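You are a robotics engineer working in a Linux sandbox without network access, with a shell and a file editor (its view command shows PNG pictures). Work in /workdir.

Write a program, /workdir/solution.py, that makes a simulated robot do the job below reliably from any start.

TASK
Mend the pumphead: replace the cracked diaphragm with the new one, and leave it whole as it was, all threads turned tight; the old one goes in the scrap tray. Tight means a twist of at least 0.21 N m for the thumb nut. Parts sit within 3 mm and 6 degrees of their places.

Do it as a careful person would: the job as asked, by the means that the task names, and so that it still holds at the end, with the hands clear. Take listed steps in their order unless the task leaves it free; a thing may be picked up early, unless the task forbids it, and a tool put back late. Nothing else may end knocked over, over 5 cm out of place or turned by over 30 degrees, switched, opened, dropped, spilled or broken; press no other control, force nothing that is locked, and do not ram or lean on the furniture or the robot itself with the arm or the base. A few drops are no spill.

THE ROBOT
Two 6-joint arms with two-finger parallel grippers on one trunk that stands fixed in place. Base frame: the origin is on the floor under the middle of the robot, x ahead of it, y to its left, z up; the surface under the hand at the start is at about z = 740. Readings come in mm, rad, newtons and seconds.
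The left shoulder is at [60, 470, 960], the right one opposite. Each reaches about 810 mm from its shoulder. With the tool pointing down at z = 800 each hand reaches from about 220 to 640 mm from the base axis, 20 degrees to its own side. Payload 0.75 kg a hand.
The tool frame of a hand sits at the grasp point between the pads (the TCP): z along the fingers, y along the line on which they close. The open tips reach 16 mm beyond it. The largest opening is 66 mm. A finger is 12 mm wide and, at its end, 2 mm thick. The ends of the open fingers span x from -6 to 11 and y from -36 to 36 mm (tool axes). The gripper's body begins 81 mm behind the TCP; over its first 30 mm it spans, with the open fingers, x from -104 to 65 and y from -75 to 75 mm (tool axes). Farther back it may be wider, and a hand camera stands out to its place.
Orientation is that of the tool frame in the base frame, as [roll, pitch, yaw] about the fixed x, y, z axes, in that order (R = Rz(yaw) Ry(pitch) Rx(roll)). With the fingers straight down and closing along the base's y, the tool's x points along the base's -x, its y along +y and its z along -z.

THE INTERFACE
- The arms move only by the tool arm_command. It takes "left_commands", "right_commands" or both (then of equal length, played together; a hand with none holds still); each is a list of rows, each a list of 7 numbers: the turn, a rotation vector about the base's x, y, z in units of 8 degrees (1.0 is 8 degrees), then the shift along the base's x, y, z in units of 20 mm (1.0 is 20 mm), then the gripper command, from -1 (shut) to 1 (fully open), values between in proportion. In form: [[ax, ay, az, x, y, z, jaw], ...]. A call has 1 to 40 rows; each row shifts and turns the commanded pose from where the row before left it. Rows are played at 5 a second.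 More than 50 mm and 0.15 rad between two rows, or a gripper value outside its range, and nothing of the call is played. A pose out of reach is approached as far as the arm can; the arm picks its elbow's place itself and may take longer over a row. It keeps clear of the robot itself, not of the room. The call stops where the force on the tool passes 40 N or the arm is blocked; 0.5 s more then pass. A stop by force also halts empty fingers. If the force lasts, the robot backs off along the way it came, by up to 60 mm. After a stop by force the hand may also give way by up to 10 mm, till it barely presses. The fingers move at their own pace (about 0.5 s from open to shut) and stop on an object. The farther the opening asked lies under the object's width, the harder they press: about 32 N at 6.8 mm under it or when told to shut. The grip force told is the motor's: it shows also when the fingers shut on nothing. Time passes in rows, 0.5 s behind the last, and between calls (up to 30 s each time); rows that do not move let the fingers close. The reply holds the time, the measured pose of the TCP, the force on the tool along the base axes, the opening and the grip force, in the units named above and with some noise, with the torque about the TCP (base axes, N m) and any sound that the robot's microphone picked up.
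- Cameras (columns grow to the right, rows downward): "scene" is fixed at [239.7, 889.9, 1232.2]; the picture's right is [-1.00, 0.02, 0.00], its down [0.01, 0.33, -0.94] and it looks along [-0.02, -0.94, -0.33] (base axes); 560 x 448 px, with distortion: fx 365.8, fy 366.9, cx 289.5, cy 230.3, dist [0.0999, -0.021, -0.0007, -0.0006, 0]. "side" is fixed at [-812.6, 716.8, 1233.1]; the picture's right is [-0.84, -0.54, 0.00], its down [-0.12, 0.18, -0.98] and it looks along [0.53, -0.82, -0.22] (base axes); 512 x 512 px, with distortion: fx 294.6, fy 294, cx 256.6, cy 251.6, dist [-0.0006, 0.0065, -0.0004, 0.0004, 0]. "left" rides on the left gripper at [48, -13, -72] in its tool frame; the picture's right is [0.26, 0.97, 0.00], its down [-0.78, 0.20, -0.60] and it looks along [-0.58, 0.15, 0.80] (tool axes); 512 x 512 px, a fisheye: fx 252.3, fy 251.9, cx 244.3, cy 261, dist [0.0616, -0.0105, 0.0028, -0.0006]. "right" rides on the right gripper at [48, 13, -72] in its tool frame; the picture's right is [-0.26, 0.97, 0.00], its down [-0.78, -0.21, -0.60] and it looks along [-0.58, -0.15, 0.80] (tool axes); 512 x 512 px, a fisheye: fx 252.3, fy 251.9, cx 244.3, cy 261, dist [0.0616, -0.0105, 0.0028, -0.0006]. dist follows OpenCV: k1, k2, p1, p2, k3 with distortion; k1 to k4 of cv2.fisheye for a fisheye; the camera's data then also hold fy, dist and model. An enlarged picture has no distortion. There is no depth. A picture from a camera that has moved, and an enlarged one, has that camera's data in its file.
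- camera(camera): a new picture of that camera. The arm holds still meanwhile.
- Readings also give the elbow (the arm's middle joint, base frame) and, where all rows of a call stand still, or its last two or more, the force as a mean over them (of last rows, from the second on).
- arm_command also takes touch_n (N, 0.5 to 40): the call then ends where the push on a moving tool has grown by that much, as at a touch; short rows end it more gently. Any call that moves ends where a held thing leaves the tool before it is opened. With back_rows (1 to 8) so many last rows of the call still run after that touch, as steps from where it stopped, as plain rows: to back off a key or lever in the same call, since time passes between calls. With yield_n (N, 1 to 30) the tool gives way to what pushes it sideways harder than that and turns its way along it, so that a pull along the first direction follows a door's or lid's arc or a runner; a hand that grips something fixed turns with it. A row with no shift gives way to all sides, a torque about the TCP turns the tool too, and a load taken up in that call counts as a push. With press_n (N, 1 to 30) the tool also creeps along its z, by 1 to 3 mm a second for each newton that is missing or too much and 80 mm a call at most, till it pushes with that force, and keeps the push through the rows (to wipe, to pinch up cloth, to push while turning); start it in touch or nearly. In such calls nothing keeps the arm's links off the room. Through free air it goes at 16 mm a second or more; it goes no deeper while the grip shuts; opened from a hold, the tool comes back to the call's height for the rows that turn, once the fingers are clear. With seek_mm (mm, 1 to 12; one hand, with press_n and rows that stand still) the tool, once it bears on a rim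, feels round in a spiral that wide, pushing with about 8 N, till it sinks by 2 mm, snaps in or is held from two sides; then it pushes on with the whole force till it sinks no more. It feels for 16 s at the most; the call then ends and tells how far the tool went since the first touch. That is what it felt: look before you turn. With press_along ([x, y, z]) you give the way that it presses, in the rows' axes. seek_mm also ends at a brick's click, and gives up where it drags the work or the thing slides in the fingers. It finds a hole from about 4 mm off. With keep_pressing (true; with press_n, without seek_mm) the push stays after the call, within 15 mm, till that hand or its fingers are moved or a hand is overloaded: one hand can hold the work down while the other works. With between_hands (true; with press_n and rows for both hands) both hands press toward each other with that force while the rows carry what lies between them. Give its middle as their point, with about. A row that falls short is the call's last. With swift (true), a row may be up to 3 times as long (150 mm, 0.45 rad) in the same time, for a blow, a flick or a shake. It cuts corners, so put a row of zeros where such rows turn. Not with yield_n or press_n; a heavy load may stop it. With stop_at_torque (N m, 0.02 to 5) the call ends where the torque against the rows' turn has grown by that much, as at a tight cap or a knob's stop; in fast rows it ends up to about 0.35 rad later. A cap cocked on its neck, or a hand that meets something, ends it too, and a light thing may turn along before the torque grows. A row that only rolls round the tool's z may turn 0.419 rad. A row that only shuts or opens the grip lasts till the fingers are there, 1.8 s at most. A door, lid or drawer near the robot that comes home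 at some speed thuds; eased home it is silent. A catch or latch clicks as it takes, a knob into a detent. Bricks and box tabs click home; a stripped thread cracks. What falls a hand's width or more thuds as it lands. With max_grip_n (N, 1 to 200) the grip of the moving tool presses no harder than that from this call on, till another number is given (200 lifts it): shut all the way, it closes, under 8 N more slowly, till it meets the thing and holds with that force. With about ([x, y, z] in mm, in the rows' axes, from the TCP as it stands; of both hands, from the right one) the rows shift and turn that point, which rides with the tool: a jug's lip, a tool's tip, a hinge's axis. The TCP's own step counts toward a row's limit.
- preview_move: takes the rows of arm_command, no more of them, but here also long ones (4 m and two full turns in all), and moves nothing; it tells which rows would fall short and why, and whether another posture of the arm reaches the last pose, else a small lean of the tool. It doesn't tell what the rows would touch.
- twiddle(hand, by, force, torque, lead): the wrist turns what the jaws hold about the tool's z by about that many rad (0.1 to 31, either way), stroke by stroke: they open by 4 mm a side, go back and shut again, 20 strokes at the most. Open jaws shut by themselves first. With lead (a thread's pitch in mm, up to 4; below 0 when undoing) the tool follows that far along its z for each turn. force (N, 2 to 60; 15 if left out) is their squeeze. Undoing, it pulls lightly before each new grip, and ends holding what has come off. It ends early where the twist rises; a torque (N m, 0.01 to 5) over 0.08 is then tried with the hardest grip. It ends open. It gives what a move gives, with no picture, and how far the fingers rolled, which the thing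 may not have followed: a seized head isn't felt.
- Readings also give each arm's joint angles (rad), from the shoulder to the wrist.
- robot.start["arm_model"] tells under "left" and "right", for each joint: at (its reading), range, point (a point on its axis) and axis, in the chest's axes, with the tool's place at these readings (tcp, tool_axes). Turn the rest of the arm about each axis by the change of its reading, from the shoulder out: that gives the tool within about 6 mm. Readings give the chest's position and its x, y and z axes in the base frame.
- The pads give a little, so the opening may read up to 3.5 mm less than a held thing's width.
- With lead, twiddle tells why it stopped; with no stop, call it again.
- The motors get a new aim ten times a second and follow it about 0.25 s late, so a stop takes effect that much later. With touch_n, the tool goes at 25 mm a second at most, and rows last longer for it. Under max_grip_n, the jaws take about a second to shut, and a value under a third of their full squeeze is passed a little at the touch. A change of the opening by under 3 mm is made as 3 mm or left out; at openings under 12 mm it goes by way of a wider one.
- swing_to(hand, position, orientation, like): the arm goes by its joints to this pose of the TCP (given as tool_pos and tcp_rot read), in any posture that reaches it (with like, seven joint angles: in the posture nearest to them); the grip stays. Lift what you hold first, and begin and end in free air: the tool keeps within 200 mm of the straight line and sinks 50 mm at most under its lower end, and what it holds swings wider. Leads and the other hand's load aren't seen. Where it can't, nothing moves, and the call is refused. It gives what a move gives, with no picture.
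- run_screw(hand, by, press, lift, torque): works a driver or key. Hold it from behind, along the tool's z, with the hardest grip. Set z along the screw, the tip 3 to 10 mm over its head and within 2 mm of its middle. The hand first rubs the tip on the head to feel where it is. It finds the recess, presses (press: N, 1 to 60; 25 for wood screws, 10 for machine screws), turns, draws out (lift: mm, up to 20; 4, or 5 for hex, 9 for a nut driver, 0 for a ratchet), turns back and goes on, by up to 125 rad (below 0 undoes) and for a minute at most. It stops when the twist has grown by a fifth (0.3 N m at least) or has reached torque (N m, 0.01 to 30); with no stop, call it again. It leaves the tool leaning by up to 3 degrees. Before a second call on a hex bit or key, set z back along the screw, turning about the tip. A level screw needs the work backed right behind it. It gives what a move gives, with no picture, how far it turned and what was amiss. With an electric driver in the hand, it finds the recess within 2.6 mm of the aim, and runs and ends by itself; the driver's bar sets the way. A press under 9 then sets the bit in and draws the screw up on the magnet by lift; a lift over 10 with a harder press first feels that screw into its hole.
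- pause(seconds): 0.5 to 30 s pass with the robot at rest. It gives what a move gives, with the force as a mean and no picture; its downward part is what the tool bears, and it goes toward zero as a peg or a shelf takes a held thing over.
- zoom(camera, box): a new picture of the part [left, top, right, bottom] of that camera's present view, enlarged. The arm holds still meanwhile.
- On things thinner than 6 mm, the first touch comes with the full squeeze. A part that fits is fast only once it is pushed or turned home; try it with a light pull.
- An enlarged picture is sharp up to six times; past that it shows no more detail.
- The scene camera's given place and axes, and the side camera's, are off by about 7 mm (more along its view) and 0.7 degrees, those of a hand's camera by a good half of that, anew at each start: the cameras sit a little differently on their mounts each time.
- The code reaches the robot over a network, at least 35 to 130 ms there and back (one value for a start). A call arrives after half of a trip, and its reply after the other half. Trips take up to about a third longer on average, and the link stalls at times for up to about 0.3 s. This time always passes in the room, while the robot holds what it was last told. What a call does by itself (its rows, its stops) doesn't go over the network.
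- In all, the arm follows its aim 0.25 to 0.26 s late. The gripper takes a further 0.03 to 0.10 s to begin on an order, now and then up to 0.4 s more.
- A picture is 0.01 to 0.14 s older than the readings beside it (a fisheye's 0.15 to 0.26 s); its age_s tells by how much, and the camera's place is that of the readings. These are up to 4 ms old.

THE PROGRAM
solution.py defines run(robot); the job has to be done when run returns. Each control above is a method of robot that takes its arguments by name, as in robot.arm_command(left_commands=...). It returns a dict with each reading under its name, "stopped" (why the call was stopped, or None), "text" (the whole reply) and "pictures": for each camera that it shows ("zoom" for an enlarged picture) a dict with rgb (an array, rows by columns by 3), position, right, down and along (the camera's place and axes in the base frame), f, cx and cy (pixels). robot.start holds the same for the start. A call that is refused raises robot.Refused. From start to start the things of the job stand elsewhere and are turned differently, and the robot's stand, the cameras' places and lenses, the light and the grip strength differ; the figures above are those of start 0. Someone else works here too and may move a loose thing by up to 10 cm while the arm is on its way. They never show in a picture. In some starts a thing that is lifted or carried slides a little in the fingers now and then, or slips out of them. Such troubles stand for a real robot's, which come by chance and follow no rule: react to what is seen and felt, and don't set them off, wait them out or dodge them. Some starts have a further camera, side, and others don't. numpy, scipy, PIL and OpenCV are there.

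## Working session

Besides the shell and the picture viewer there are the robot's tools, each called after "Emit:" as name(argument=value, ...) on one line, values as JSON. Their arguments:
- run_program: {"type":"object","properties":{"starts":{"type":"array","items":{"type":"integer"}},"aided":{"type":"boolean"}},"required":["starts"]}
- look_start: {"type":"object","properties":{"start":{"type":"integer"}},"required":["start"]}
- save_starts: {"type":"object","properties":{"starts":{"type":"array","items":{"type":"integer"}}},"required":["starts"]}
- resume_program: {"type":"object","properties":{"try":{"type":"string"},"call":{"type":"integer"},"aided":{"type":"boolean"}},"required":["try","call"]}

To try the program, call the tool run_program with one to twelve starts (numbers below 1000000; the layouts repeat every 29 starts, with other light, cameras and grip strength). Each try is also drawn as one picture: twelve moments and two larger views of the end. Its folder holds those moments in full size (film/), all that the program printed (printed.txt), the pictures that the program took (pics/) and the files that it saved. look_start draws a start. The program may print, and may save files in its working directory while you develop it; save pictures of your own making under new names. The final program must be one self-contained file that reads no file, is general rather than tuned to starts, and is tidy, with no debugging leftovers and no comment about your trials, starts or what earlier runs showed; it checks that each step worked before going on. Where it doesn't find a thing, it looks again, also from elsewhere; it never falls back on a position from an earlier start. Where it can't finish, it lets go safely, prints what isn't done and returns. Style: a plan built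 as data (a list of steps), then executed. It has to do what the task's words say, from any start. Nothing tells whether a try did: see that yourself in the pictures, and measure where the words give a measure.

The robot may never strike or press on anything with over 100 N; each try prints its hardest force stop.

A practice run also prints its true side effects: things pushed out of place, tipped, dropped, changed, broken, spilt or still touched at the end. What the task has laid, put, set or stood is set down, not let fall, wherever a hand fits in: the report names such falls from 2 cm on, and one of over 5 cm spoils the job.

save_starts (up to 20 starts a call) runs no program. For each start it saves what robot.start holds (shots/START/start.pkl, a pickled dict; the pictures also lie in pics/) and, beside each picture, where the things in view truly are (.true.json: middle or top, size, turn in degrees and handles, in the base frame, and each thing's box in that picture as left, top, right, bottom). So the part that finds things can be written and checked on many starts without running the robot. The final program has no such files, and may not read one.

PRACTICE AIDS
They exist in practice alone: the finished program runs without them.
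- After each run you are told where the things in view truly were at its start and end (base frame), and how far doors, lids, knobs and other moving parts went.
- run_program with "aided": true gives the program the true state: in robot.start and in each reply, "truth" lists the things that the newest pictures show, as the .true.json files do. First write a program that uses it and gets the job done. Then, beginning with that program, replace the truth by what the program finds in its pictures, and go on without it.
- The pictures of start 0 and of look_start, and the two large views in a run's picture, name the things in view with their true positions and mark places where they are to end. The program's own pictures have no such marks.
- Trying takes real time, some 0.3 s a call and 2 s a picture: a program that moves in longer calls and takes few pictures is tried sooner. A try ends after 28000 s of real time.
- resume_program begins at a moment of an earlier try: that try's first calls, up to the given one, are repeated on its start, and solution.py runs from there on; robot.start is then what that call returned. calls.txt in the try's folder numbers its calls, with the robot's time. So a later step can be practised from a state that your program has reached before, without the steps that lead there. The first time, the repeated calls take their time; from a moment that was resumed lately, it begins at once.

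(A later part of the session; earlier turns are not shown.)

```bash
cd /workdir; ls; ls dev runs; cat dev/arm.py
```

```text
dev
mont.py
pics
runs
shots
solution.py
start0
summ.py
dev:
arm.py
dims.py
e1.py
e2.py
e3.py
head.py
kin.py
lib0.py
log.py
model.py
model2.py
t1.py
t10.py
t11.py
t12.py
t13.py
t2.py
t3.py
t4.py
t5.py
t6.py
t7.py
t8.py
t9.py
util.py
vis.py

runs:
003_start0
004_start0
005_start1
005_start14
005_start2
006_start2
007_start2


# ---------------------------------------------------------------- the arms

UP = np.array([0.0, 0.0, 1.0])
JOINTS = [0, 1, 3, 4, 5, 6]
STRETCH = 600.0
PLAY = np.array([2.0, 13.0, 10.0, 2.0, 4.5, 3.0]) * 1e-3
ERROR_SPREAD = np.r_[300, 300, 5, np.radians([0.5, 0.5, 90]),
                     np.radians([0.1, 1, 1, 3, 2.5, 2]), 0, 4e-3, 5e-3, 8e-3, 8e-3, 0,
                     3, 3, 4, np.radians([0.3, 0.3, 0.3])]


class Trouble(Exception):
    """A step did not come out as it should."""


def turn_between(a, b, axis):
    return np.arctan2(np.cross(a, b) @ axis, a @ b - (a @ axis) * (b @ axis))


class Arm:
    """One arm with its hand and camera. Its poses are true ones, in the pump's frame."""

    def __init__(self, robot, side):
        self.robot, self.side = robot, side
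        model = robot.start["arm_model"][side]
        chest = np.array(robot.start["chest position"])
        self.zero = np.array(model["at"])[JOINTS]
        self.limits = np.array(model["range"])[JOINTS]
        self.pivots = np.array(model["point"])[JOINTS] + chest
        self.axes = unit(np.array(model["axis"])[JOINTS])
        self.tool = frame(model["tcp"] + chest, rot(rotvec(np.array(model["tool_axes"]).T)))
        self.hand_length = np.linalg.norm(self.tool[:3, 3] - self.pivots[4])
        self.read(robot.start)
        self.aim = self.chain(self.q)[0]
        self.slack = np.zeros(6)
        self.jaw = 1.0
        self.told_mount = inv(self.aim) @ Picture(robot.start["pictures"][side]).told
        self.stand = np.eye(4)
        self.errors = np.zeros(len(ERROR_SPREAD))
        self.pump_views, self.finger_views = [], []

    def read(self, reply):
        self.reply = reply
        told = frame(reply[f"{self.side}_tool_pos"],
                     Rotation.from_euler("xyz", reply[f"{self.side}_tcp_rot"]).as_matrix())
        self.q = self.unchain(told)
        self.opening = reply[f"{self.side}_grip_width"]
        self.squeeze = reply[f"{self.side}_finger_force"]
        return reply

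    def chain(self, q):
        """The tool's pose and the joints' pivots and axes at these readings, in the base frame."""
        T, pivots, axes = np.eye(4), [], []
        for pivot, axis, angle in zip(self.pivots, self.axes, q - self.zero):
            pivots.append(apply(T, pivot))
            axes.append(T[:3, :3] @ axis)
            R = rot(axis * angle)
            T = T @ frame(pivot - R @ pivot, R)
        return T @ self.tool, np.array(pivots), np.array(axes)

    def unchain(self, T):
        """The readings at which the tool has this pose in the base frame, elbow up."""
        a, (_, shoulder, elbow, _, wrist, _) = self.axes, self.pivots
        move = T @ inv(self.tool)
        goal, upper, fore = apply(move, wrist) - shoulder, elbow - shoulder, wrist - elbow
        cosine = (goal @ goal - upper @ upper - fore @ fore) / (2 * np.sqrt((upper @ upper) * (fore @ fore)))
        d = np.zeros(6)
        d[2] = np.arccos(np.clip(cosine, -1, 1)) - turn_between(upper, fore, a[2])
        d[0] = turn_between(wrist - shoulder, goal, a[0])
        d[1] = turn_between(upper + rot(a[2] * d[2]) @ fore, rot(-a[0] * d[0]) @ goal, a[1])
        rest = (rot(a[0] * d[0]) @ rot(a[1] * d[1]) @ rot(a[2] * d[2])).T @ move[:3, :3]
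        bend = turn_between(a[3], a[5], a[4])
        d[4] = np.sign(bend) * np.arccos(np.clip(a[3] @ rest @ a[5], -1, 1)) - bend
        d[3] = turn_between(rot(a[4] * d[4]) @ a[5], rest @ a[5], a[3])
        d[5] = turn_between(a[4], (rot(a[3] * d[3]) @ rot(a[4] * d[4])).T @ rest @ a[4], a[5])
        return (self.zero + d + np.pi) % (2 * np.pi) - np.pi

    @property
    def base(self):
        return motion(self.errors[:6]) @ self.stand

    @property
    def mount(self):
        return motion(self.errors[18:]) @ self.told_mount

    @property
    def shoulder(self):
        return apply(self.base, self.pivots[1])

    @property
    def pose(self):
        return self.place(self.q)

    def misreading(self, q):
        """How far the joints truly are from their readings: an offset, and a sag under the arm's weight."""
        T, pivots, axes = self.chain(q)
        lumps = (np.array([pivots[1], pivots[2], pivots[4]]) + [pivots[2], pivots[4], T[:3, 3]]) / 2
        levers = np.array([(lumps[first:] - pivot).sum(0) for first, pivot in zip((0, 0, 1, 2, 2, 2), pivots)])
        load = 0.008 * (levers[:, 0] * axes[:, 1] - levers[:, 1] * axes[:, 0])
        return self.errors[6:12] + self.errors[12:18] * load

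    def place(self, q):
        return self.base @ self.chain(q + self.misreading(q))[0]

    def joints_for(self, T):
        true = self.unchain(inv(self.base) @ T)
        return true - self.misreading(true - self.misreading(true))

    def stretch(self, T):
        return np.linalg.norm(T[:3, 3] - self.hand_length * T[:3, 2] - self.shoulder)

    def reaches(self, T):
        if self.stretch(T) > STRETCH:
            return False
        q = self.joints_for(T)
        told = np.linalg.norm(self.chain(q)[1][4] - self.pivots[1])
        return told < STRETCH and (q > self.limits[:, 0] + 0.12).all() and (q < self.limits[:, 1] - 0.12).all()

    def upright(self, position, roll=0.0):
        """The pose with the fingers down at a place; at no roll, the camera is on the shoulder's side."""
        x = rot(UP * roll) @ unit((self.shoulder - position) * [1, 1, 0])
        return frame(position, np.array([x, np.cross(-UP, x), -UP]).T)

    def leaned(self, T, limit=STRETCH - 8):
        """The pose, leaning toward the shoulder just as far as the arm's reach needs."""
        step = rot(unit(np.cross(UP, self.shoulder - T[:3, 3])) * np.radians(0.5))
        for _ in range(100):
            if self.stretch(T) < limit:
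                break
            T = frame(T[:3, 3], step @ T[:3, :3])
        return T

    def calibrate(self):
        """Fit the arm's and the camera's errors to all sightings of the pump and of the fingers."""
        def misfit(x):
            self.errors = x * ERROR_SPREAD
            mount = self.mount
            return np.concatenate([x] + [w @ twist(self.place(q) @ mount @ T) for q, T, w in self.pump_views]
                                  + [w @ twist(mount @ T) for T, w in self.finger_views])

        misfit(least_squares(misfit, self.errors / ERROR_SPREAD, loss="soft_l1", f_scale=3, max_nfev=25).x)

    def picture(self):
        return Picture(self.robot.camera(camera=self.side)["pictures"][self.side])

    def play(self, rows, **options):
        rows = [[float(v) for v in (*row, self.jaw)] for row in rows]
        return self.read(self.robot.arm_command(**{f"{self.side}_commands": rows}, **options))

    def rebase(self):
        """The robot has set its own aim: count on from where the arm stands."""
        self.aim, self.slack = self.chain(self.q)[0], np.zeros(6)

    def follow(self, path, gain=1.0, **options):
        """Go through joint readings, each joint's aim leading by the play that its friction leaves."""
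        before, aim, rows = self.q, self.unchain(self.aim), []
        for q in path:
            step = q - before
            slack = self.slack + gain * (np.sign(step) - self.slack) * ramp(np.abs(step), 1e-4, 4e-4)
            aim = aim + step + (slack - self.slack) * PLAY
            T = self.chain(aim)[0]
            row = np.r_[rotvec(T @ inv(self.aim)) / np.radians(8), (T[:3, 3] - self.aim[:3, 3]) / 20]
            parts = int(max(np.linalg.norm(row[:3]), np.linalg.norm(row[3:]) / 2.4)) + 1
            rows += [row / parts] * parts
            before, self.slack, self.aim = q, slack, T
        rows.append(np.zeros(6))
        for first in range(0, len(rows), 40):
            reply = self.play(rows[first:first + 40], **options)
            if reply["stopped"] or "out of reach" in reply["text"]:
                self.rebase()
                return False
        return True

    def path(self, goals, step):
        """Joint readings along straight lines through the goals; the wrist rolls within its range."""
        T, q, out = self.pose, self.q, []
        for goal in goals:
            end = self.joints_for(goal)
            count = int(max(np.linalg.norm(goal[:3, 3] - T[:3, 3]) / step, abs(end[5] - q[5]) / 0.13,
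                            np.linalg.norm(goal[:3, 2] - T[:3, 2]) / 0.07)) + 1
            for t in np.linspace(0, 1, count + 1)[1:]:
                between = T + t * (goal - T)
                z = unit(between[:3, 2])
                x = unit(np.cross(T[:3, 1], z))
                joints = self.joints_for(frame(between[:3, 3], np.array([x, np.cross(z, x), z]).T))
                out.append(np.r_[joints[:5], q[5] + t * (end[5] - q[5])])
            T, q = goal, end
        return out

    def move(self, *goals, step=22.0, **options):
        return self.follow(self.path(goals, step), **options)

    def settle(self, goal, across=0.5, height=1.0, angle=0.6, tries=8):
        """Close in on a pose, each time with only those joints whose help outweighs their jerk."""
        weight = 1 / np.r_[across, across, height, np.radians([angle, angle, angle / 2])]
        for _ in range(tries):
            T = self.pose
            error = weight * np.r_[goal[:3, 3] - T[:3, 3], rotvec(goal @ inv(T))]
            if np.linalg.norm(error[:2]) < 1 and np.abs(error).max() < 1:
                return True
            nudged = [self.place(self.q + d) for d in np.eye(6) * 1e-4]
            J = np.array([weight * np.r_[N[:3, 3] - T[:3, 3], rotvec(N @ inv(T))] for N in nudged]).T / 1e-4
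            choices = []
            for used in list(itertools.product((0, 1), repeat=6))[1:]:
                A = J * used
                step = np.linalg.solve(A.T @ A + 100 * np.eye(6), A.T @ error)
                jerk = (0.6e-3 + 0.1 * PLAY * np.abs(np.sign(step) - self.slack)) * np.linalg.norm(A, axis=0)
                choices.append((np.sum((A @ step - error) ** 2) + jerk @ jerk, step))
            step, before = min(choices, key=lambda c: c[0])[1], self.q
            if not self.follow([before + step], gain=0.7):
                break
            self.slack = np.where((self.q - before) * np.sign(step) > 1.5e-3, np.sign(step), self.slack)
        return False

    def grip(self, opening, **options):
        self.jaw = opening / 33 - 1
        return self.play(np.zeros((3, 6)), **options)
```

```bash
cd /workdir/dev; cat log.py head.py vis.py model2.py e3.py
```

```text
import numpy as np, pickle, cv2, time
class Log:
    def __init__(s,robot):
        s.r=robot; s.start=robot.start; s.Refused=robot.Refused; s.f=open('log.pkl','wb'); s.t=open('notes.txt','w'); s.n=0; s.truth=[]; s.put('start',{},robot.start)
        global LOG; LOG=s
    def put(s,name,kw,r):
        q=dict(r); q['pictures']={c:{**{k:v for k,v in p.items() if k!='rgb'},'png':cv2.imencode('.png',p['rgb'])[1]} for c,p in r.get('pictures',{}).items()}
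        pickle.dump((s.n,name,kw,q),s.f); s.f.flush()
        if r.get('truth'): s.truth=r['truth']
        extra=[l for l in r['text'].split('\n') if not l.startswith(('left_','right_','chest','time')) and 'joints allow' not in l]
        if name not in('camera','zoom') and (extra or r['stopped']): note('  >>',name,{k:v for k,v in kw.items() if 'commands' not in k},r['stopped'],extra)
    def __getattr__(s,name):
        def f(**kw):
            r=getattr(s.r,name)(**kw); s.n+=1; s.put(name,kw,r); return r
        return f
LOG=None
np.set_printoptions(precision=2,suppress=True,linewidth=200)
def note(*a):
    if LOG: print(LOG.n,*[round(float(x),2) if isinstance(x,(float,np.floating)) else x for x in a],file=LOG.t,flush=True)
def keep(name,obj):
    if LOG: pickle.dump((LOG.n,name,None,obj),LOG.f)
def truth(name):
    return [(t['centre'],t['yaw'],t['tilt']) for t in LOG.truth if name in t['name'] and 'centre' in t]
import itertools
from scipy.optimize import least_squares
import numpy as np, cv2
from scipy.spatial.transform import Rotation
from scipy import ndimage
from scipy.spatial import ConvexHull


# ---------------------------------------------------------------- geometry

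def unit(v):
    v = np.asarray(v, float)
    return v / np.maximum(np.linalg.norm(v, axis=-1, keepdims=True), 1e-12)


def rot(v):
    return cv2.Rodrigues(np.array(v, float))[0]


def rotvec(R):
    return Rotation.from_matrix(R[:3, :3]).as_rotvec()


def frame(p=(0, 0, 0), R=None):
    T = np.eye(4)
    T[:3, 3] = p
    if R is not None:
        T[:3, :3] = R
    return T


def inv(T):
    return frame(-T[:3, :3].T @ T[:3, 3], T[:3, :3].T)


def apply(T, p):
    return np.asarray(p, float) @ T[:3, :3].T + T[:3, 3]


def ramp(x, low, high):
    return np.clip((x - low) / (high - low), 0, 1)


class Picture:
    """A picture with its lens; points are given in the camera's own axes."""

    def __init__(self, data, grey=None):
        self.rgb = data["rgb"].astype(np.float32)
        self.f = np.array([data["f"], data.get("fy", data["f"])])
        self.c = np.array([data["cx"], data["cy"]]) - (0.5 if "model" in data else 0.25)
        self.told = frame(data["position"], Rotation.from_matrix(
            np.array([data["right"], data["down"], data["along"]]).T).as_matrix())
        self.angle = np.linspace(0, 1.5, 3000)
        self.fisheye = data.get("model") == "fisheye"
        if self.fisheye:
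            k, a = data["dist"], self.angle
            self.radius = a * (1 + k[0] * a ** 2 + k[1] * a ** 4 + k[2] * a ** 6 + k[3] * a ** 8)
        else:
            self.radius = np.tan(self.angle)
        self.grey = self.bench_colour() if grey is None else grey
        r, g, b = np.moveaxis(np.log(cv2.GaussianBlur(self.rgb, (0, 0), 0.7) / self.grey + 0.08), 2, 0)
        self.green = ramp(np.minimum(g - r, 1.6 * (b - r)), 0.06, 0.28)
        self.gold = ramp(g - b, 0.10, 0.45) * ramp(r - g, -0.2, -0.05)
        self.red = ramp(r - g - np.maximum(g - b, 0), 0.15, 0.5)
        self.light = (r + g + b) / 3
        self.chroma = np.maximum(np.maximum(r, g), b) - np.minimum(np.minimum(r, g), b)
        dark = ramp(-self.light, 0.35, 0.8)
        self.cues = np.dstack([self.green, self.gold, self.red, self.light, dark]).astype(np.float32)

    def bench_colour(self):
        pixels = self.rgb[::4, ::4].reshape(-1, 3)
        top = pixels.max(1)
        plain = (top > 70) & (top < 250) & (np.ptp(pixels, axis=1) < 0.2 * top)
        return np.median(pixels[plain], 0) if plain.sum() > 50 else np.full(3, 170, np.float32)

    def shows(self, uv):
        inside = ((uv > 3) & (uv < np.array(self.rgb.shape[1::-1]) - 4)).all(-1)
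        if self.fisheye:
            inside &= np.linalg.norm((uv - self.c) / self.f, axis=-1) < 1.1
        return inside

    def project(self, p):
        r = np.maximum(np.hypot(p[..., 0], p[..., 1]), 1e-9)
        scale = np.interp(np.arctan2(r, p[..., 2]), self.angle, self.radius) / r
        return p[..., :2] * scale[..., None] * self.f + self.c

    def rays(self, uv):
        q = (np.asarray(uv, float) - self.c) / self.f
        r = np.maximum(np.linalg.norm(q, axis=-1), 1e-9)
        a = np.interp(r, self.radius, self.angle)
        return np.concatenate([q * (np.sin(a) / r)[..., None], np.cos(a)[..., None]], -1)


def sample(image, uv):
    uv = np.asarray(uv, np.float32)
    flat = uv.reshape(len(uv), -1, 2)
    out = cv2.remap(image, flat[..., 0], flat[..., 1], cv2.INTER_LINEAR, borderMode=cv2.BORDER_CONSTANT)
    return out.reshape(uv.shape[:-1] + image.shape[2:])


# ---------------------------------------------------------------- solids

class Box:
    def __init__(self, paint, x, y, z, outline=True):
        self.paint, self.outline = paint, outline
        self.lo, self.hi = np.array([x, y, z], float).T

    def hit(self, eye, rays):
        with np.errstate(divide="ignore", invalid="ignore"):
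            a, b = (self.lo - eye) / rays, (self.hi - eye) / rays
        near, far = np.minimum(a, b).max(1), np.maximum(a, b).min(1)
        return np.where((near < far) & (near > 0), near, np.inf)

    def edges(self, eye, step):
        out = []
        for k in range(3):
            i, j = (k + 1) % 3, (k + 2) % 3
            n = int((self.hi[k] - self.lo[k]) / step)
            for a in (self.lo[i], self.hi[i]):
                for b in (self.lo[j], self.hi[j]):
                    row = np.zeros((n, 6))
                    row[:, k] = np.linspace(self.lo[k], self.hi[k], n + 2)[1:-1]
                    row[:, i], row[:, j], row[:, 3 + k] = a, b, 1
                    out.append(row)
        return np.vstack(out)


class Drum:
    """A cylinder along z (axis 2) or y (axis 1)."""

    def __init__(self, paint, middle, radius, span, axis=2, outline=True):
        self.paint, self.outline = paint, outline
        self.middle, self.radius, self.span, self.axis = np.array(middle, float), radius, span, axis
        self.plane = [k for k in range(3) if k != axis]

    def hit(self, eye, rays):
        o, d = eye[self.plane] - self.middle, rays[:, self.plane]
        a, b = (d * d).sum(1) + 1e-12, d @ o
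        with np.errstate(divide="ignore", invalid="ignore"):
            root = np.sqrt(b * b - a * (o @ o - self.radius ** 2))
            ends = (np.array(self.span)[:, None] - eye[self.axis]) / rays[:, self.axis]
        near = np.maximum((-b - root) / a, ends.min(0))
        far = np.minimum((-b + root) / a, ends.max(0))
        return np.where((near < far) & (near > 0), near, np.inf)

    def edges(self, eye, step):
        def points(angle, height, along):
            row = np.zeros((len(angle), 6))
            row[:, self.plane] = self.middle + self.radius * np.c_[np.cos(angle), np.sin(angle)]
            row[:, self.axis] = height
            if along:
                row[:, 3 + self.axis] = 1
            else:
                row[:, np.add(self.plane, 3)] = np.c_[-np.sin(angle), np.cos(angle)]
            return row

        ring = np.linspace(0, 2 * np.pi, max(12, int(2 * np.pi * self.radius / step)), endpoint=False)
        length = self.span[1] - self.span[0]
        out = [points(ring, h, False) for h in (self.span if length > 0.5 else self.span[1:])]
        o = eye[self.plane] - self.middle
        if np.hypot(*o) > self.radius:
            heights = np.linspace(*self.span, int(length / step) + 2)[1:-1]
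            for side in (-1, 1):
                angle = np.arctan2(o[1], o[0]) + side * np.arccos(self.radius / np.hypot(*o))
                out.append(points(np.full(len(heights), angle), heights, True))
        return np.vstack(out)


class Wedge:
    """The convex solid between two four-cornered ends."""

    def __init__(self, paint, corners, outline=True):
        self.paint, self.outline, self.corners = paint, outline, np.array(corners, float)
        self.planes = ConvexHull(self.corners).equations

    def hit(self, eye, rays):
        rate = rays @ self.planes[:, :3].T
        with np.errstate(divide="ignore", invalid="ignore"):
            t = -(self.planes[:, :3] @ eye + self.planes[:, 3]) / rate
        near, far = np.where(rate < 0, t, -np.inf).max(1), np.where(rate > 0, t, np.inf).min(1)
        return np.where((near < far) & (near > 0), near, np.inf)

    def edges(self, eye, step):
        out = []
        for k in range(4):
            for a, b in (self.corners[[k, k + 4]], self.corners[[k, (k + 1) % 4]]):
                n = min(int(3 * np.linalg.norm(b - a) / step), 30)
                out.append(np.c_[np.linspace(a, b, n + 2)[1:-1], np.tile(unit(b - a), (n, 1))])
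        return np.vstack(out)


def cast(scene, rays):
    """Depth and paint of the first solid on each ray; scene lists (solids, pose in the camera)."""
    depth, paint = np.full(len(rays), np.inf), np.zeros(len(rays), int)
    for solids, T in scene:
        eye, local = inv(T)[:3, 3], rays @ T[:3, :3]
        for solid in solids:
            t = solid.hit(eye, local)
            paint[t < depth] = solid.paint
            depth = np.minimum(t, depth)
    return depth, paint


BENCH, GREEN, GOLD, RED, WHITE, STEEL, DARK, FINGER = range(8)
CUE = np.zeros((8, 5))
CUE[GREEN, 0] = CUE[GOLD, 1] = CUE[RED, 2] = 1
CUE[WHITE, 3], CUE[DARK, 4] = 3, 1


def outline(pic, solids, T, others=(), step=2.5):
    """Visible edge points of the solids, their normals in the picture and the cue that changes across them."""
    eye = inv(T)[:3, 3]
    each = [s.edges(eye, step) if s.outline else np.zeros((0, 6)) for s in solids]
    owner = np.repeat(np.arange(len(each)), [len(e) for e in each])
    edges = np.vstack(each)
    p = apply(T, edges[:, :3])
    uv = pic.project(p)
    along = unit(pic.project(apply(T, edges[:, :3] + 0.1 * edges[:, 3:])) - uv)
    normal = np.c_[-along[:, 1], along[:, 0]]
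    scene = [(solids, T), *others]
    distance = np.linalg.norm(p, axis=1)
    offsets = np.array([0, -0.5, 0.5, -2.5, 2.5])[:, None, None]
    depth, paint = (v.reshape(5, -1) for v in cast(scene, pic.rays(uv + offsets * normal).reshape(-1, 3)))
    cue = CUE[paint[2]] - CUE[paint[1]]
    cue[np.abs(cue[:, :3]).sum(1) > 0, 3:] = 0
    steady = (CUE[paint[1], :3] == CUE[paint[3], :3]).all(1) & (CUE[paint[2], :3] == CUE[paint[4], :3]).all(1)
    keep = pic.shows(uv) & (depth[0] > distance - 0.7) & cue.any(1) & steady & (paint != FINGER).all(0)
    return edges[keep, :3], normal[keep], cue[keep], owner[keep]


def match(pic, uv, normal, cue, reach):
    """How far along its normal each edge point's edge lies in the picture, and whether it was found."""
    s = np.arange(-reach - 3, reach + 3.01, 0.5)
    line = uv[:, None] + s[None, :, None] * normal[:, None]
    profile = (sample(pic.cues, line) * cue[:, None]).sum(2)
    rise = ndimage.gaussian_filter1d(profile, 2.0, axis=1, order=1) * 7 * pic.shows(line)
    peaks = (rise >= ndimage.maximum_filter1d(rise, 3, axis=1)) & (np.abs(s) <= reach)
    best = (np.minimum(rise, 0.8) * peaks * np.exp(-0.5 * (s / reach) ** 2)).argmax(1).clip(4, len(s) - 5)
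    rows = np.arange(len(uv))
    colours = sample(pic.rgb, line)
    change = colours[rows, best + 4] - colours[rows, best - 4]
    slope = ndimage.gaussian_filter1d((colours * change[:, None]).sum(2), 1.4, axis=1, order=1)
    near = np.abs(np.arange(len(s)) - best[:, None]) <= 3
    top = np.where(near, slope, -np.inf).argmax(1)
    a, b, c = slope[rows, top - 1], slope[rows, top], slope[rows, top + 1]
    shift = s[top] + 0.25 * np.clip((a - c) / np.minimum(a - 2 * b + c, -1e-9), -1, 1)
    return shift, (rise[rows, best] > 0.2) & peaks[rows, best]


def motion(x):
    return frame(x[:3], rot(x[3:]))


def twist(T):
    return np.r_[T[:3, 3], rotvec(T)]


class Fit:
    """The pose in the camera at which the solids' edges lie on those of the picture."""

    def __init__(self, pic, solids, guess, spread, others=(), reaches=(10, 6, 4, 2.5, 2), prior=None):
        T, prior = guess, guess if prior is None else prior
        stiffness = np.diag(1 / np.r_[spread[:3], np.radians(spread[3:])] ** 2)
        self.pose, self.share, self.count = T, 0.0, 0
        for reach in reaches:
            points, normal, cue, owner = outline(pic, solids, T, others)
            if len(points) < 8:
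                return
            uv = pic.project(apply(T, points))
            shift, found = match(pic, uv, normal, cue, reach)
            seen = uv + shift[:, None] * normal
            for scale in (reach / 2, reach / 3, reach / 4):
                uv = pic.project(apply(T, points))
                miss = ((seen - uv) * normal).sum(1)
                J = np.array([((pic.project(apply(T @ motion(d), points)) - uv) * normal).sum(1)
                              for d in np.eye(6) * 1e-4]).T / 1e-4
                weight = found / (1 + (miss / scale) ** 2) ** 2 / (2 * scale) ** 2
                self.information = J.T @ (J * weight[:, None])
                T = T @ motion(np.linalg.solve(self.information + stiffness,
                                               J.T @ (weight * miss) - stiffness @ twist(inv(prior) @ T)))
        good = found & (np.abs(miss) < 1.0)
        self.pose, self.share, self.count = T, good.mean(), good.sum()
        self.points, self.seen, self.normal, self.good, self.owner, self.miss = points, seen, normal, good, owner, miss


# ---------------------------------------------------------------- the things

STUDS = (39, -39)
PUMP = [Box(GREEN, (-50, 50), (-140, 60), (6, 10)), Box(GREEN, (-37.8, 37.8), (-51.8, 51.8), (10, 76.6)),
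        Box(STEEL, (-34, 34), (-52, 52), (78, 94)), Box(STEEL, (-38.2, -38), (-35.5, 35.5), (26.2, 56.6)),
        Box(RED, (-34.2, -34), (-3, 3), (78.7, 93.2)), Drum(STEEL, (0, 48), 37, (-134, -52), 1, outline=False),
        *[Drum(STEEL, (0, y), 4, (94, 139)) for y in STUDS]]
PLATE = [Box(WHITE, (-28, 28), (-52, 52), (0, 20)), Box(RED, (-28.2, -28), (-3, 3), (0.5, 19.5))]
COVER = [Box(GREEN, (-28, 28), (-52, 52), (0.3, 16)), Box(RED, (-28.2, -28), (-3, 3), (0.5, 15.5)),
         Drum(GOLD, (0, 8), 4.3, (52, 72), 1), Drum(GOLD, (0, 8), 4.3, (-72, -52), 1)]
NUT = [Drum(GOLD, (0, 0), 14.6, (6.2, 17)), Drum(GOLD, (0, 0), 9, (0, 6.2))]


def fingers(opening, paint=FINGER):
    """The hand as its camera sees it, in the tool's frame."""
    top = -40 if paint == DARK else -60
    tip = np.array([[-1.1, 0.05, 16], [8.8, 0.05, 16], [8.8, 1.8, 16], [-1.1, 1.8, 16]])
    flare = np.array([[-19.4, 5.3, -56], [11.3, 5.3, -56], [11.3, 24.2, -56], [-19.4, 24.2, -56]]) / 56
    corners = np.vstack([tip, tip + (16 - top) * flare]) + [0, opening / 2, 0]
    solids = [Box(FINGER, (-104, 30), (-75, 75), (-111, -75))]
    for side in (-1, 1):
        span = sorted(side * (opening / 2 + np.array([3, 28])))
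        solids += [Wedge(paint, corners * [1, side, 1]), Drum(FINGER, (19, -52), 12.5, span, 1)]
    return solids
import copy
def moved(solids,d):
    out=[]
    for s in solids:
        s=copy.copy(s); d=np.array(d,float)
        if isinstance(s,Box): s.lo=s.lo+d; s.hi=s.hi+d
        else: s.middle=s.middle+d[s.plane]; s.span=tuple(np.add(s.span,d[s.axis]))
        out.append(s)
    return out
WHOLE=PUMP+moved(PLATE,(0,0,94))+moved(COVER,(0,0,114))+moved(NUT,(0,39,130))+moved(NUT,(0,-39,130))
def coarse(pic,solids,T,others=(),far=60):
    g=np.dstack(np.meshgrid(np.arange(128),np.arange(128)))*4+1.5
    _,paint=cast([(solids,T)],pic.rays(g).reshape(-1,3)); paint=paint.reshape(128,128)
    n=far//4; sc=0
    for k,P,w in ((0,GREEN,1),(1,GOLD,3)):
        m=(paint==P).astype(np.float32); m=m-cv2.GaussianBlur(m,(0,0),5)
        o=cv2.copyMakeBorder(cv2.resize(pic.cues[...,k],(128,128),interpolation=cv2.INTER_AREA),n,n,n,n,cv2.BORDER_CONSTANT)
        sc=sc+w*cv2.matchTemplate(o,m,cv2.TM_CCORR)
    v,u=np.unravel_index(sc.argmax(),sc.shape); c=g[(paint==GREEN)|(paint==GOLD)].mean(0)
    a,b=pic.rays(c),pic.rays(c+4*(np.array([u,v])-n))
    return frame(R=rot(np.cross(a,b)))@T
def white(F,floor,k=3):
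    S=np.linalg.inv(F.information+np.eye(6)*1e-6)*k*k+np.diag(floor)**2
    return np.linalg.cholesky(np.linalg.inv(S)).T
D=np.r_[1,1,1,57.3,57.3,57.3]
def look(a,tag):
    P=a.picture(); keep('look',(tag,a.side,a.pose,a.mount,a.opening)); return P
def calib(a,O):
    a.stand=inv(O)
    for k,(d,side,h,roll) in enumerate(((150,0,250,0),(40,0,215,1.0),(40,0,215,-1.0),(130,90,200,0.5),(130,-90,200,-.5))):
        u=unit(a.shoulder*[1,1,0]); p=u*max(d,np.linalg.norm(a.shoulder[:2])-590)+np.cross(UP,u)*side+UP*h
        a.move(a.leaned(a.upright(p,roll),580)); a.grip(66); P=look(a,'calib')
        fs=[Fit(P,fingers(a.opening,DARK),inv(a.mount)@frame(o),(4,4,4,.3,.3,.3),reaches=(14,10,6,4,2),prior=inv(a.mount)) for o in ([(0,0,0)]+(list(np.r_[np.eye(3),-np.eye(3)]*5) if k==0 else []))]
        G=max(fs,key=lambda f:f.share)
        if G.share>.8: a.finger_views.append((G.pose,white(G,[.3]*3+[.001]*3)))
        oth=[(fingers(a.opening),G.pose)]
        F=Fit(P,WHOLE,coarse(P,WHOLE,inv(a.pose@a.mount)),(20,20,20,4,4,4) if k==0 else (6,6,6,1,1,1),oth)
        note('calib',a.side,G.share,F.share,twist(a.pose@a.mount@F.pose)*D)
        a.pump_views.append((a.q,F.pose,white(F,[.5]*3+[.002]*3))); a.calibrate()
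    note(a.errors[18:]*D,np.degrees(a.errors[6:12]))
def local(a,solids,tag):
    P=look(a,tag); F=Fit(P,solids,inv(a.pose@a.mount),(2,2,2,.3,.3,.3),[(fingers(a.opening),inv(a.mount))],reaches=(6,4,2.5,2)); T=a.pose@a.mount@F.pose
    note('local',tag,F.share,F.count,twist(T)*D); return T
def up(T,h): return frame(UP*h)@T
def st(a,T,**k):
    n=LOG.n; e0=T[:3,3]-a.pose[:3,3]; ok=a.settle(T,**k); note('settle',ok,LOG.n-n,e0,T[:3,3]-a.pose[:3,3],np.degrees(rotvec(T@inv(a.pose))))
def run(robot):
    robot=Log(robot); L,R=Arm(robot,'left'),Arm(robot,'right')
    C=truth('head cover')[0][0]; O=frame([C[0],C[1],740])
    R.move(R.upright([330,-420,1000])); a=L; calib(a,O)
    solids=list(WHOLE); 
    for y,spot in ((-39,(-115,190)),(39,(-115,260))):
        a.grip(44); G=a.upright([0,y,149]); a.move(up(G,45)); a.move(up(G,22),step=8); G=local(a,solids,'nut')@G
        st(a,up(G,20)); a.move(G,step=5); st(a,G); local(a,solids,'nut at'); 
        for k in range(5):
            a.read(robot.twiddle(hand=a.side,by=-15,force=25,lead=-1.25)); a.rebase(); look(a,'twiddled'); note(a.pose[:3,3],a.pose[:3,2],a.q[5],a.opening,a.squeeze,a.reply['time'],truth('nut'))
            if a.squeeze>3: break
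        a.grip(0); a.move(up(a.pose,15),step=3); look(a,'nut up'); a.move(up(a.pose,30),step=8); note(a.opening,a.squeeze,truth('nut')); solids=solids[:-2]
        G=a.upright([*spot,19]); a.move(up(G,180),up(G,20)); st(a,up(G,10),across=1); look(a,'nut over bench'); a.move(G,step=3); st(a,G,across=1); a.grip(44); a.move(up(G,25),step=8); look(a,'nut parked'); note(truth('nut'),apply(O,G[:3,3])); a.move(up(G,180))
    Rg=np.array([[0,1,0],[1,0,0],[0,0,-1.]]).T
    for name,z,spot,n in (('cover',114,(-120,20),4),('plate',94,(90,130),2)):
        a.grip(66); G=frame([0,-3,z+19],Rg); a.move(up(G,70)); a.move(up(G,30),step=8); G=local(a,solids,name)@G
        st(a,up(G,22)); a.move(G,step=5); st(a,G); local(a,solids,name+' at'); a.grip(0); note(a.opening,a.squeeze); look(a,name+' gripped')
        a.move(up(G,145-z),step=3); look(a,name+' up'); note(a.opening,a.pose[:3,3],truth(name)); a.move(up(G,175-z),step=5); look(a,name+' high'); solids=solids[:-n]
        G=frame([*spot,19],Rg); a.move(up(G,175),up(G,30)); st(a,up(G,10),across=1); look(a,name+' over bench'); a.move(G,step=3); st(a,G,across=1); a.grip(66); a.move(up(G,35),step=8); look(a,name+' parked'); note(truth(name),apply(O,G[:3,3])); a.move(up(G,180))
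    for p in ([0,60,190],[0,0,170],[0,0,135]):
        a.move(frame(p,Rg)); local(a,solids,'open'); robot.zoom(camera='left',box=[150,100,350,300])
    note([t for t in LOG.truth if 'diaph' in t['name']])
    G=frame([0,0,113],Rg); a.grip(34); a.move(G,step=4); st(a,G); look(a,'dia at'); a.grip(0); note(a.opening,a.squeeze); a.move(up(G,20),step=3); look(a,'dia up'); note(a.opening,a.pose[:3,3],truth('diaph'))
    a.move(up(G,70)); look(a,'dia high'); robot.zoom(camera='left',box=[150,60,350,260])
```

```bash
cd /workdir/dev; sed -i 's/np.radians(\[0.1, 1, 1, 3, 2.5, 2\]), 0, 4e-3, 5e-3, 8e-3, 8e-3, 0,/np.radians([0.1, 1, 1, 3, 2.5, 2]), 1e-6, 4e-3, 5e-3, 8e-3, 8e-3, 1e-6,/' arm.py; cat log.py head.py vis.py model2.py arm.py e3.py > ../solution.py; cat util.py
```

```text
import pickle,cv2,numpy as np,glob
from PIL import Image
def load(run):
    run=sorted(glob.glob(f'/workdir/runs/{run}'))[-1]
    f=open(glob.glob(run+'/**/log.pkl',recursive=True)[0],'rb'); L=[]
    while True:
        try: e=pickle.load(f)
        except Exception: break
        if isinstance(e[3],dict):
            for p in e[3].get('pictures',{}).values(): p['rgb']=cv2.imdecode(p.pop('png'),1)
        L.append(e)
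    return L
def tile(ims,cols,sz=None,out='/tmp/m.png'):
    ims=[np.clip(i,0,255).astype(np.uint8) for i in ims]
    ims=[i if i.ndim==3 else np.dstack([i]*3) for i in ims]
    if sz: ims=[cv2.resize(i,None,fx=sz/max(i.shape[:2]),fy=sz/max(i.shape[:2]),interpolation=cv2.INTER_AREA if sz<max(i.shape[:2]) else cv2.INTER_CUBIC) for i in ims]
    h=max(i.shape[0] for i in ims); w=max(i.shape[1] for i in ims); rows=-(-len(ims)//cols)
    W=np.zeros((rows*h,cols*w,3),np.uint8)
    for k,i in enumerate(ims): W[k//cols*h:k//cols*h+i.shape[0],k%cols*w:k%cols*w+i.shape[1]]=i
    Image.fromarray(W).save(out)
```

Emit:
run_program(starts=[2], aided=true)

```text
start 2: the program ran to its end; ended at 410 s after 187 calls; force stops 9, the hardest at 63 N; side effects: none; picture: runs/008_start2/film.png
truly, at the start (base frame, mm): new diaphragm middle [425.0, 283.0, 752.0], turned -121.0 degrees; valve plate middle [382.0, 20.0, 844.0], turned -90.0 degrees; head cover middle [382.0, 20.0, 862.0], turned -90.0 degrees; thumb nut middle [382.0, 59.0, 878.0], turned -90.0 degrees; thumb nut middle [382.0, -19.0, 878.0], turned -90.0 degrees; scrap tray top [392.0, -215.0, 744.0], turned 90.0 degrees; spare pump middle [382.0, -20.0, 810.0], turned -90.0 degrees; spares block middle [382.0, 190.0, 748.0], turned -90.0 degrees; scrap tray middle [392.0, -215.0, 752.0], turned -90.0 degrees; blue plug middle [403.0, 349.0, 746.0], turned 90.0 degrees; blue lead middle [309.0, 373.0, 743.0]; blue plug middle [403.0, 396.0, 746.0], turned 90.0 degrees; leaflet middle [670.0, -2.0, 873.0], turned -101.0 degrees; cold pack middle [352.0, -390.0, 748.0], turned -95.0 degrees; blue plug middle [403.0, 444.0, 746.0], turned 90.0 degrees; sample case middle [462.0, -390.0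, 749.0], turned -86.0 degrees
truly, at the end (base frame, mm): new diaphragm middle [425.0, 283.0, 752.0], turned -121.0 degrees; valve plate middle [376.0, 38.0, 844.0], turned -93.0 degrees; head cover middle [377.0, 38.0, 862.0], turned -93.0 degrees; thumb nut middle [378.0, 77.0, 879.0], turned 63.0 degrees; thumb nut middle [374.0, -1.0, 879.0], turned 113.0 degrees; scrap tray top [392.0, -215.0, 744.0], turned 90.0 degrees; spare pump middle [374.0, -2.0, 810.0], turned -93.0 degrees; spares block middle [382.0, 190.0, 748.0], turned -90.0 degrees; cold pack middle [352.0, -390.0, 748.0], turned -95.0 degrees; brown mailer left inner wall middle [369.0, -506.0, 741.0], turned to 0.0 degrees (shut 90.0, open 0.0); scrap tray middle [392.0, -215.0, 752.0], turned -90.0 degrees; brown mailer left wall top middle [369.0, -540.0, 741.0], turned to 0.0 degrees (shut 90.0, open 0.0); sample case middle [462.0, -390.0, 749.0], turned -86.0 degrees; leaflet middle [670.0, -2.0, 873.0], turned -101.0 degrees; brown mailer left outer wall middle [369.0, -575.0, 741.0], turned to -0.0 degrees (shut 90.0, open 0.0); brown mailer left front ear middle [280.0, -584.0, 741.0], turned to -0.0 degrees (shut 90.0, open 0.0)
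truly, parts that move: brown mailer left inner wall turns from 90 (shut) to 0 (open) degrees: 0 at the start, 0 to 0 on the way, 0 at the end; brown mailer left wall top turns from 90 (shut) to 0 (open) degrees: 0 at the start, 0 to 0 on the way, 0 at the end; brown mailer left outer wall turns from 90 (shut) to 0 (open) degrees: -0 at the start, -0 to -0 on the way, -0 at the end; brown mailer left front ear turns from 90 (shut) to 0 (open) degrees: -0 at the start, -0 to -0 on the way, -0 at the end; brown mailer left back ear turns from 90 (shut) to 0 (open) degrees: 0 at the start, 0 to 0 on the way, 0 at the end
```

```bash
cd /workdir; ls runs/008_start2; cat $(find runs/008_start2 -name notes.txt) | cut -c1-420 | head -70
```

```text
calls.txt
film
film.png
log.pkl
notes.txt
pics
printed.txt
solution.py
4 calib left 0.94 0.86 [  6.18  14.97 -13.5    3.03  -0.8   -2.95]
7 calib left 0.95 0.85 [-0.23  2.07  0.55 -0.15  0.5  -0.05]
10 calib left 0.84 0.85 [ 2.44  0.29  0.99  0.05 -0.54 -0.05]
13 calib left 0.95 0.84 [-0.46 -0.71  0.53  0.16  0.31  0.13]
16 calib left 0.92 0.84 [-0.26 -0.15  0.52 -0.17 -0.43 -0.  ]
16 [-0.77 -4.15 -6.91  0.36 -0.35  0.11] [ 0.    0.06 -0.09  2.28 -1.12  1.9 ]
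20 local nut 0.76 364 [ 1.01  0.37  2.6  -0.29 -0.44 -0.12]
28 settle False 8 [ 2.05 -2.28  4.37] [ 0.25 -0.89  0.14] [ 0.5  -0.14  0.08]
35 settle True 6 [ -1.36   3.34 -17.67] [-0.28  0.21 -0.05] [-0.27  0.35  0.13]
36 local nut at 0.6 284 [ 1.15 -0.5   1.41 -0.14 -0.25 -0.21]
37   >> twiddle {'hand': 'left', 'by': -15, 'force': 25, 'lead': -1.25} None ['fingers rolled: -3.944', 'strokes: 6']
38 [ -0.39 -38.76 150.55] [ 0.02 -0.   -1.  ] 3.02 45.1 0.1 112.2 [([382.0, 59.0, 878.0], -90.0, 0), ([382.0, -19.0, 879.0], 122.0, 0)]
39   >> twiddle {'hand': 'left', 'by': -15, 'force': 25, 'lead': -1.25} the arm has no room for the strokes ['fingers rolled: -0.593', 'strokes: 3', 'stopped: the arm has no room for the strokes']
40 [  0.44 -39.78 150.87] [ 0.01 -0.   -1.  ] 2.88 28.2 23.0 141.9 [([382.0, 59.0, 878.0], -90.0, 0), ([382.0, -19.0, 879.0], 156.0, 0)]
44   >> arm_command {} None ['left hand out of reach, approached as far as the arm can: row 3 (row 3: the arm is stretched; short by 7.0 mm and 0.0 rad)']
44 28.2 32.6 [([382.0, 59.0, 878.0], -90.0, 0), ([382.0, -19.0, 879.0], 156.0, 0)]
45   >> arm_command {} stopped in row 3 (left hand): the force on the tool passed its limit at 40 N (the readings are from after the stop); the commanded pose is now the measured one ['stops so far: 1, the hardest at 40 N', 'stopped in row 3 (left hand): the force on the tool passed its limit at 40 N (the readings are from after the stop); the commanded pose is now the measured one']
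46   >> arm_command {} stopped in row 2 (left hand): the held thing left the tool; the commanded pose is now the measured one ['stops so far: 1, the hardest at 40 N', 'stopped in row 2 (left hand): the held thing left the tool; the commanded pose is now the measured one']
46 settle False 1 [-111.85  219.16 -127.47] [-101.38  200.38 -130.85] [   1.06   -2.19 -154.27]
48   >> arm_command {} None ['stops so far: 1, the hardest at 40 N']
49   >> arm_command {} None ['stops so far: 1, the hardest at 40 N']
50   >> arm_command {} None ['stops so far: 1, the hardest at 40 N']
51   >> arm_command {} None ['stops so far: 1, the hardest at 40 N']
52   >> arm_command {} None ['stops so far: 1, the hardest at 40 N']
53   >> arm_command {} None ['stops so far: 1, the hardest at 40 N']
53 settle True 3 [ 2.11 -0.26 -1.31] [ 0.17  0.44 -0.1 ] [-0.07 -0.18 -0.14]
54   >> arm_command {} None ['stops so far: 1, the hardest at 40 N']
55   >> arm_command {} None ['stops so far: 1, the hardest at 40 N']
56 [([382.0, 59.0, 878.0], -90.0, 0), ([382.0, -19.0, 879.0], -179.0, 0)] [267. 210. 759.]
57   >> arm_command {} None ['stops so far: 1, the hardest at 40 N']
58   >> arm_command {} None ['stops so far: 1, the hardest at 40 N']
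59   >> arm_command {} None ['stops so far: 1, the hardest at 40 N']
60   >> arm_command {} None ['stops so far: 1, the hardest at 40 N']
61 local nut 0.75 316 [ 0.07  0.51 -0.48  0.08 -0.05 -0.08]
62   >> arm_command {} None ['stops so far: 1, the hardest at 40 N']
63   >> arm_command {} None ['stops so far: 1, the hardest at 40 N']
64   >> arm_command {} None ['stops so far: 1, the hardest at 40 N']
65   >> arm_command {} None ['stops so far: 1, the hardest at 40 N']
66   >> arm_command {} None ['stops so far: 1, the hardest at 40 N']
67   >> arm_command {} None ['stops so far: 1, the hardest at 40 N']
68   >> arm_command {} None ['stops so far: 1, the hardest at 40 N']
69   >> arm_command {} None ['stops so far: 1, the hardest at 40 N']
69 settle False 8 [ 0.95 -1.86  0.62] [-1.01  0.31 -0.51] [ 0.78  0.1  -0.22]
70   >> arm_command {} None ['stops so far: 1, the hardest at 40 N']
71   >> arm_command {} None ['stops so far: 1, the hardest at 40 N']
72   >> arm_command {} None ['stops so far: 1, the hardest at 40 N']
73   >> arm_command {} None ['stops so far: 1, the hardest at 40 N']
74   >> arm_command {} None ['stops so far: 1, the hardest at 40 N']
75   >> arm_command {} None ['stops so far: 1, the hardest at 40 N']
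76   >> arm_command {} None ['stops so far: 1, the hardest at 40 N']
77   >> arm_command {} None ['stops so far: 1, the hardest at 40 N']
78   >> arm_command {} None ['stops so far: 1, the hardest at 40 N']
78 settle False 8 [ 1.28  1.37 -2.75] [0.29 0.57 1.64] [-0.11  0.04  0.09]
79 local nut at 0.7 286 [-0.08  0.52  0.11  0.07 -0.05 -0.16]
80   >> twiddle {'hand': 'left', 'by': -15, 'force': 25, 'lead': -1.25} None ['stops so far: 1, the hardest at 40 N', 'fingers rolled: -3.665', 'strokes: 7']
81 [ -2.05  41.65 147.07] [-0.01  0.01 -1.  ] 3.06 44.4 0.0 261.1 [([382.0, 59.0, 879.0], 112.0, 0), ([382.0, -19.0, 879.0], -179.0, 0)]
82   >> twiddle {'hand': 'left', 'by': -15, 'force': 25, 'lead': -1.25} the arm has no room for the strokes ['stops so far: 1, the hardest at 40 N', 'fingers rolled: -0.052', 'strokes: 3', 'stopped: the arm has no room for the strokes']
83 [ -1.82  42.53 147.41] [-0.02  0.01 -1.  ] 2.87 29.1 22.5 286.5 [([382.0, 59.0, 879.0], 113.0, 0), ([382.0, -19.0, 879.0], -179.0, 0)]
84   >> arm_command {} None ['stops so far: 1, the hardest at 40 N']
85   >> arm_command {} None ['stops so far: 1, the hardest at 40 N']
87   >> arm_command {} stopped in row 5 (left hand): the held thing left the tool; the commanded pose is now the measured one ['stops so far: 1, the hardest at 40 N', 'stopped in row 5 (left hand): the held thing left the tool; the commanded pose is now the measured one']
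87 0.0 25.5 [([382.0, 59.0, 879.0], 101.0, 0), ([382.0, -19.0, 879.0], -179.0, 0)]
88   >> arm_command {} None ['stops so far: 1, the hardest at 40 N']
89   >> arm_command {} None ['stops so far: 1, the hardest at 40 N']
90   >> arm_command {} None ['stops so far: 1, the hardest at 40 N']
91   >> arm_command {} None ['stops so far: 1, the hardest at 40 N']
92   >> arm_command {} None ['stops so far: 1, the hardest at 40 N']
93   >> arm_command {} None ['stops so far: 1, the hardest at 40 N']
93 settle True 5 [  3.13  -2.67 -14.57] [0.43 0.15 0.87] [0.21 0.25 0.26]
95   >> arm_command {} None ['stops so far: 1, the hardest at 40 N']
```

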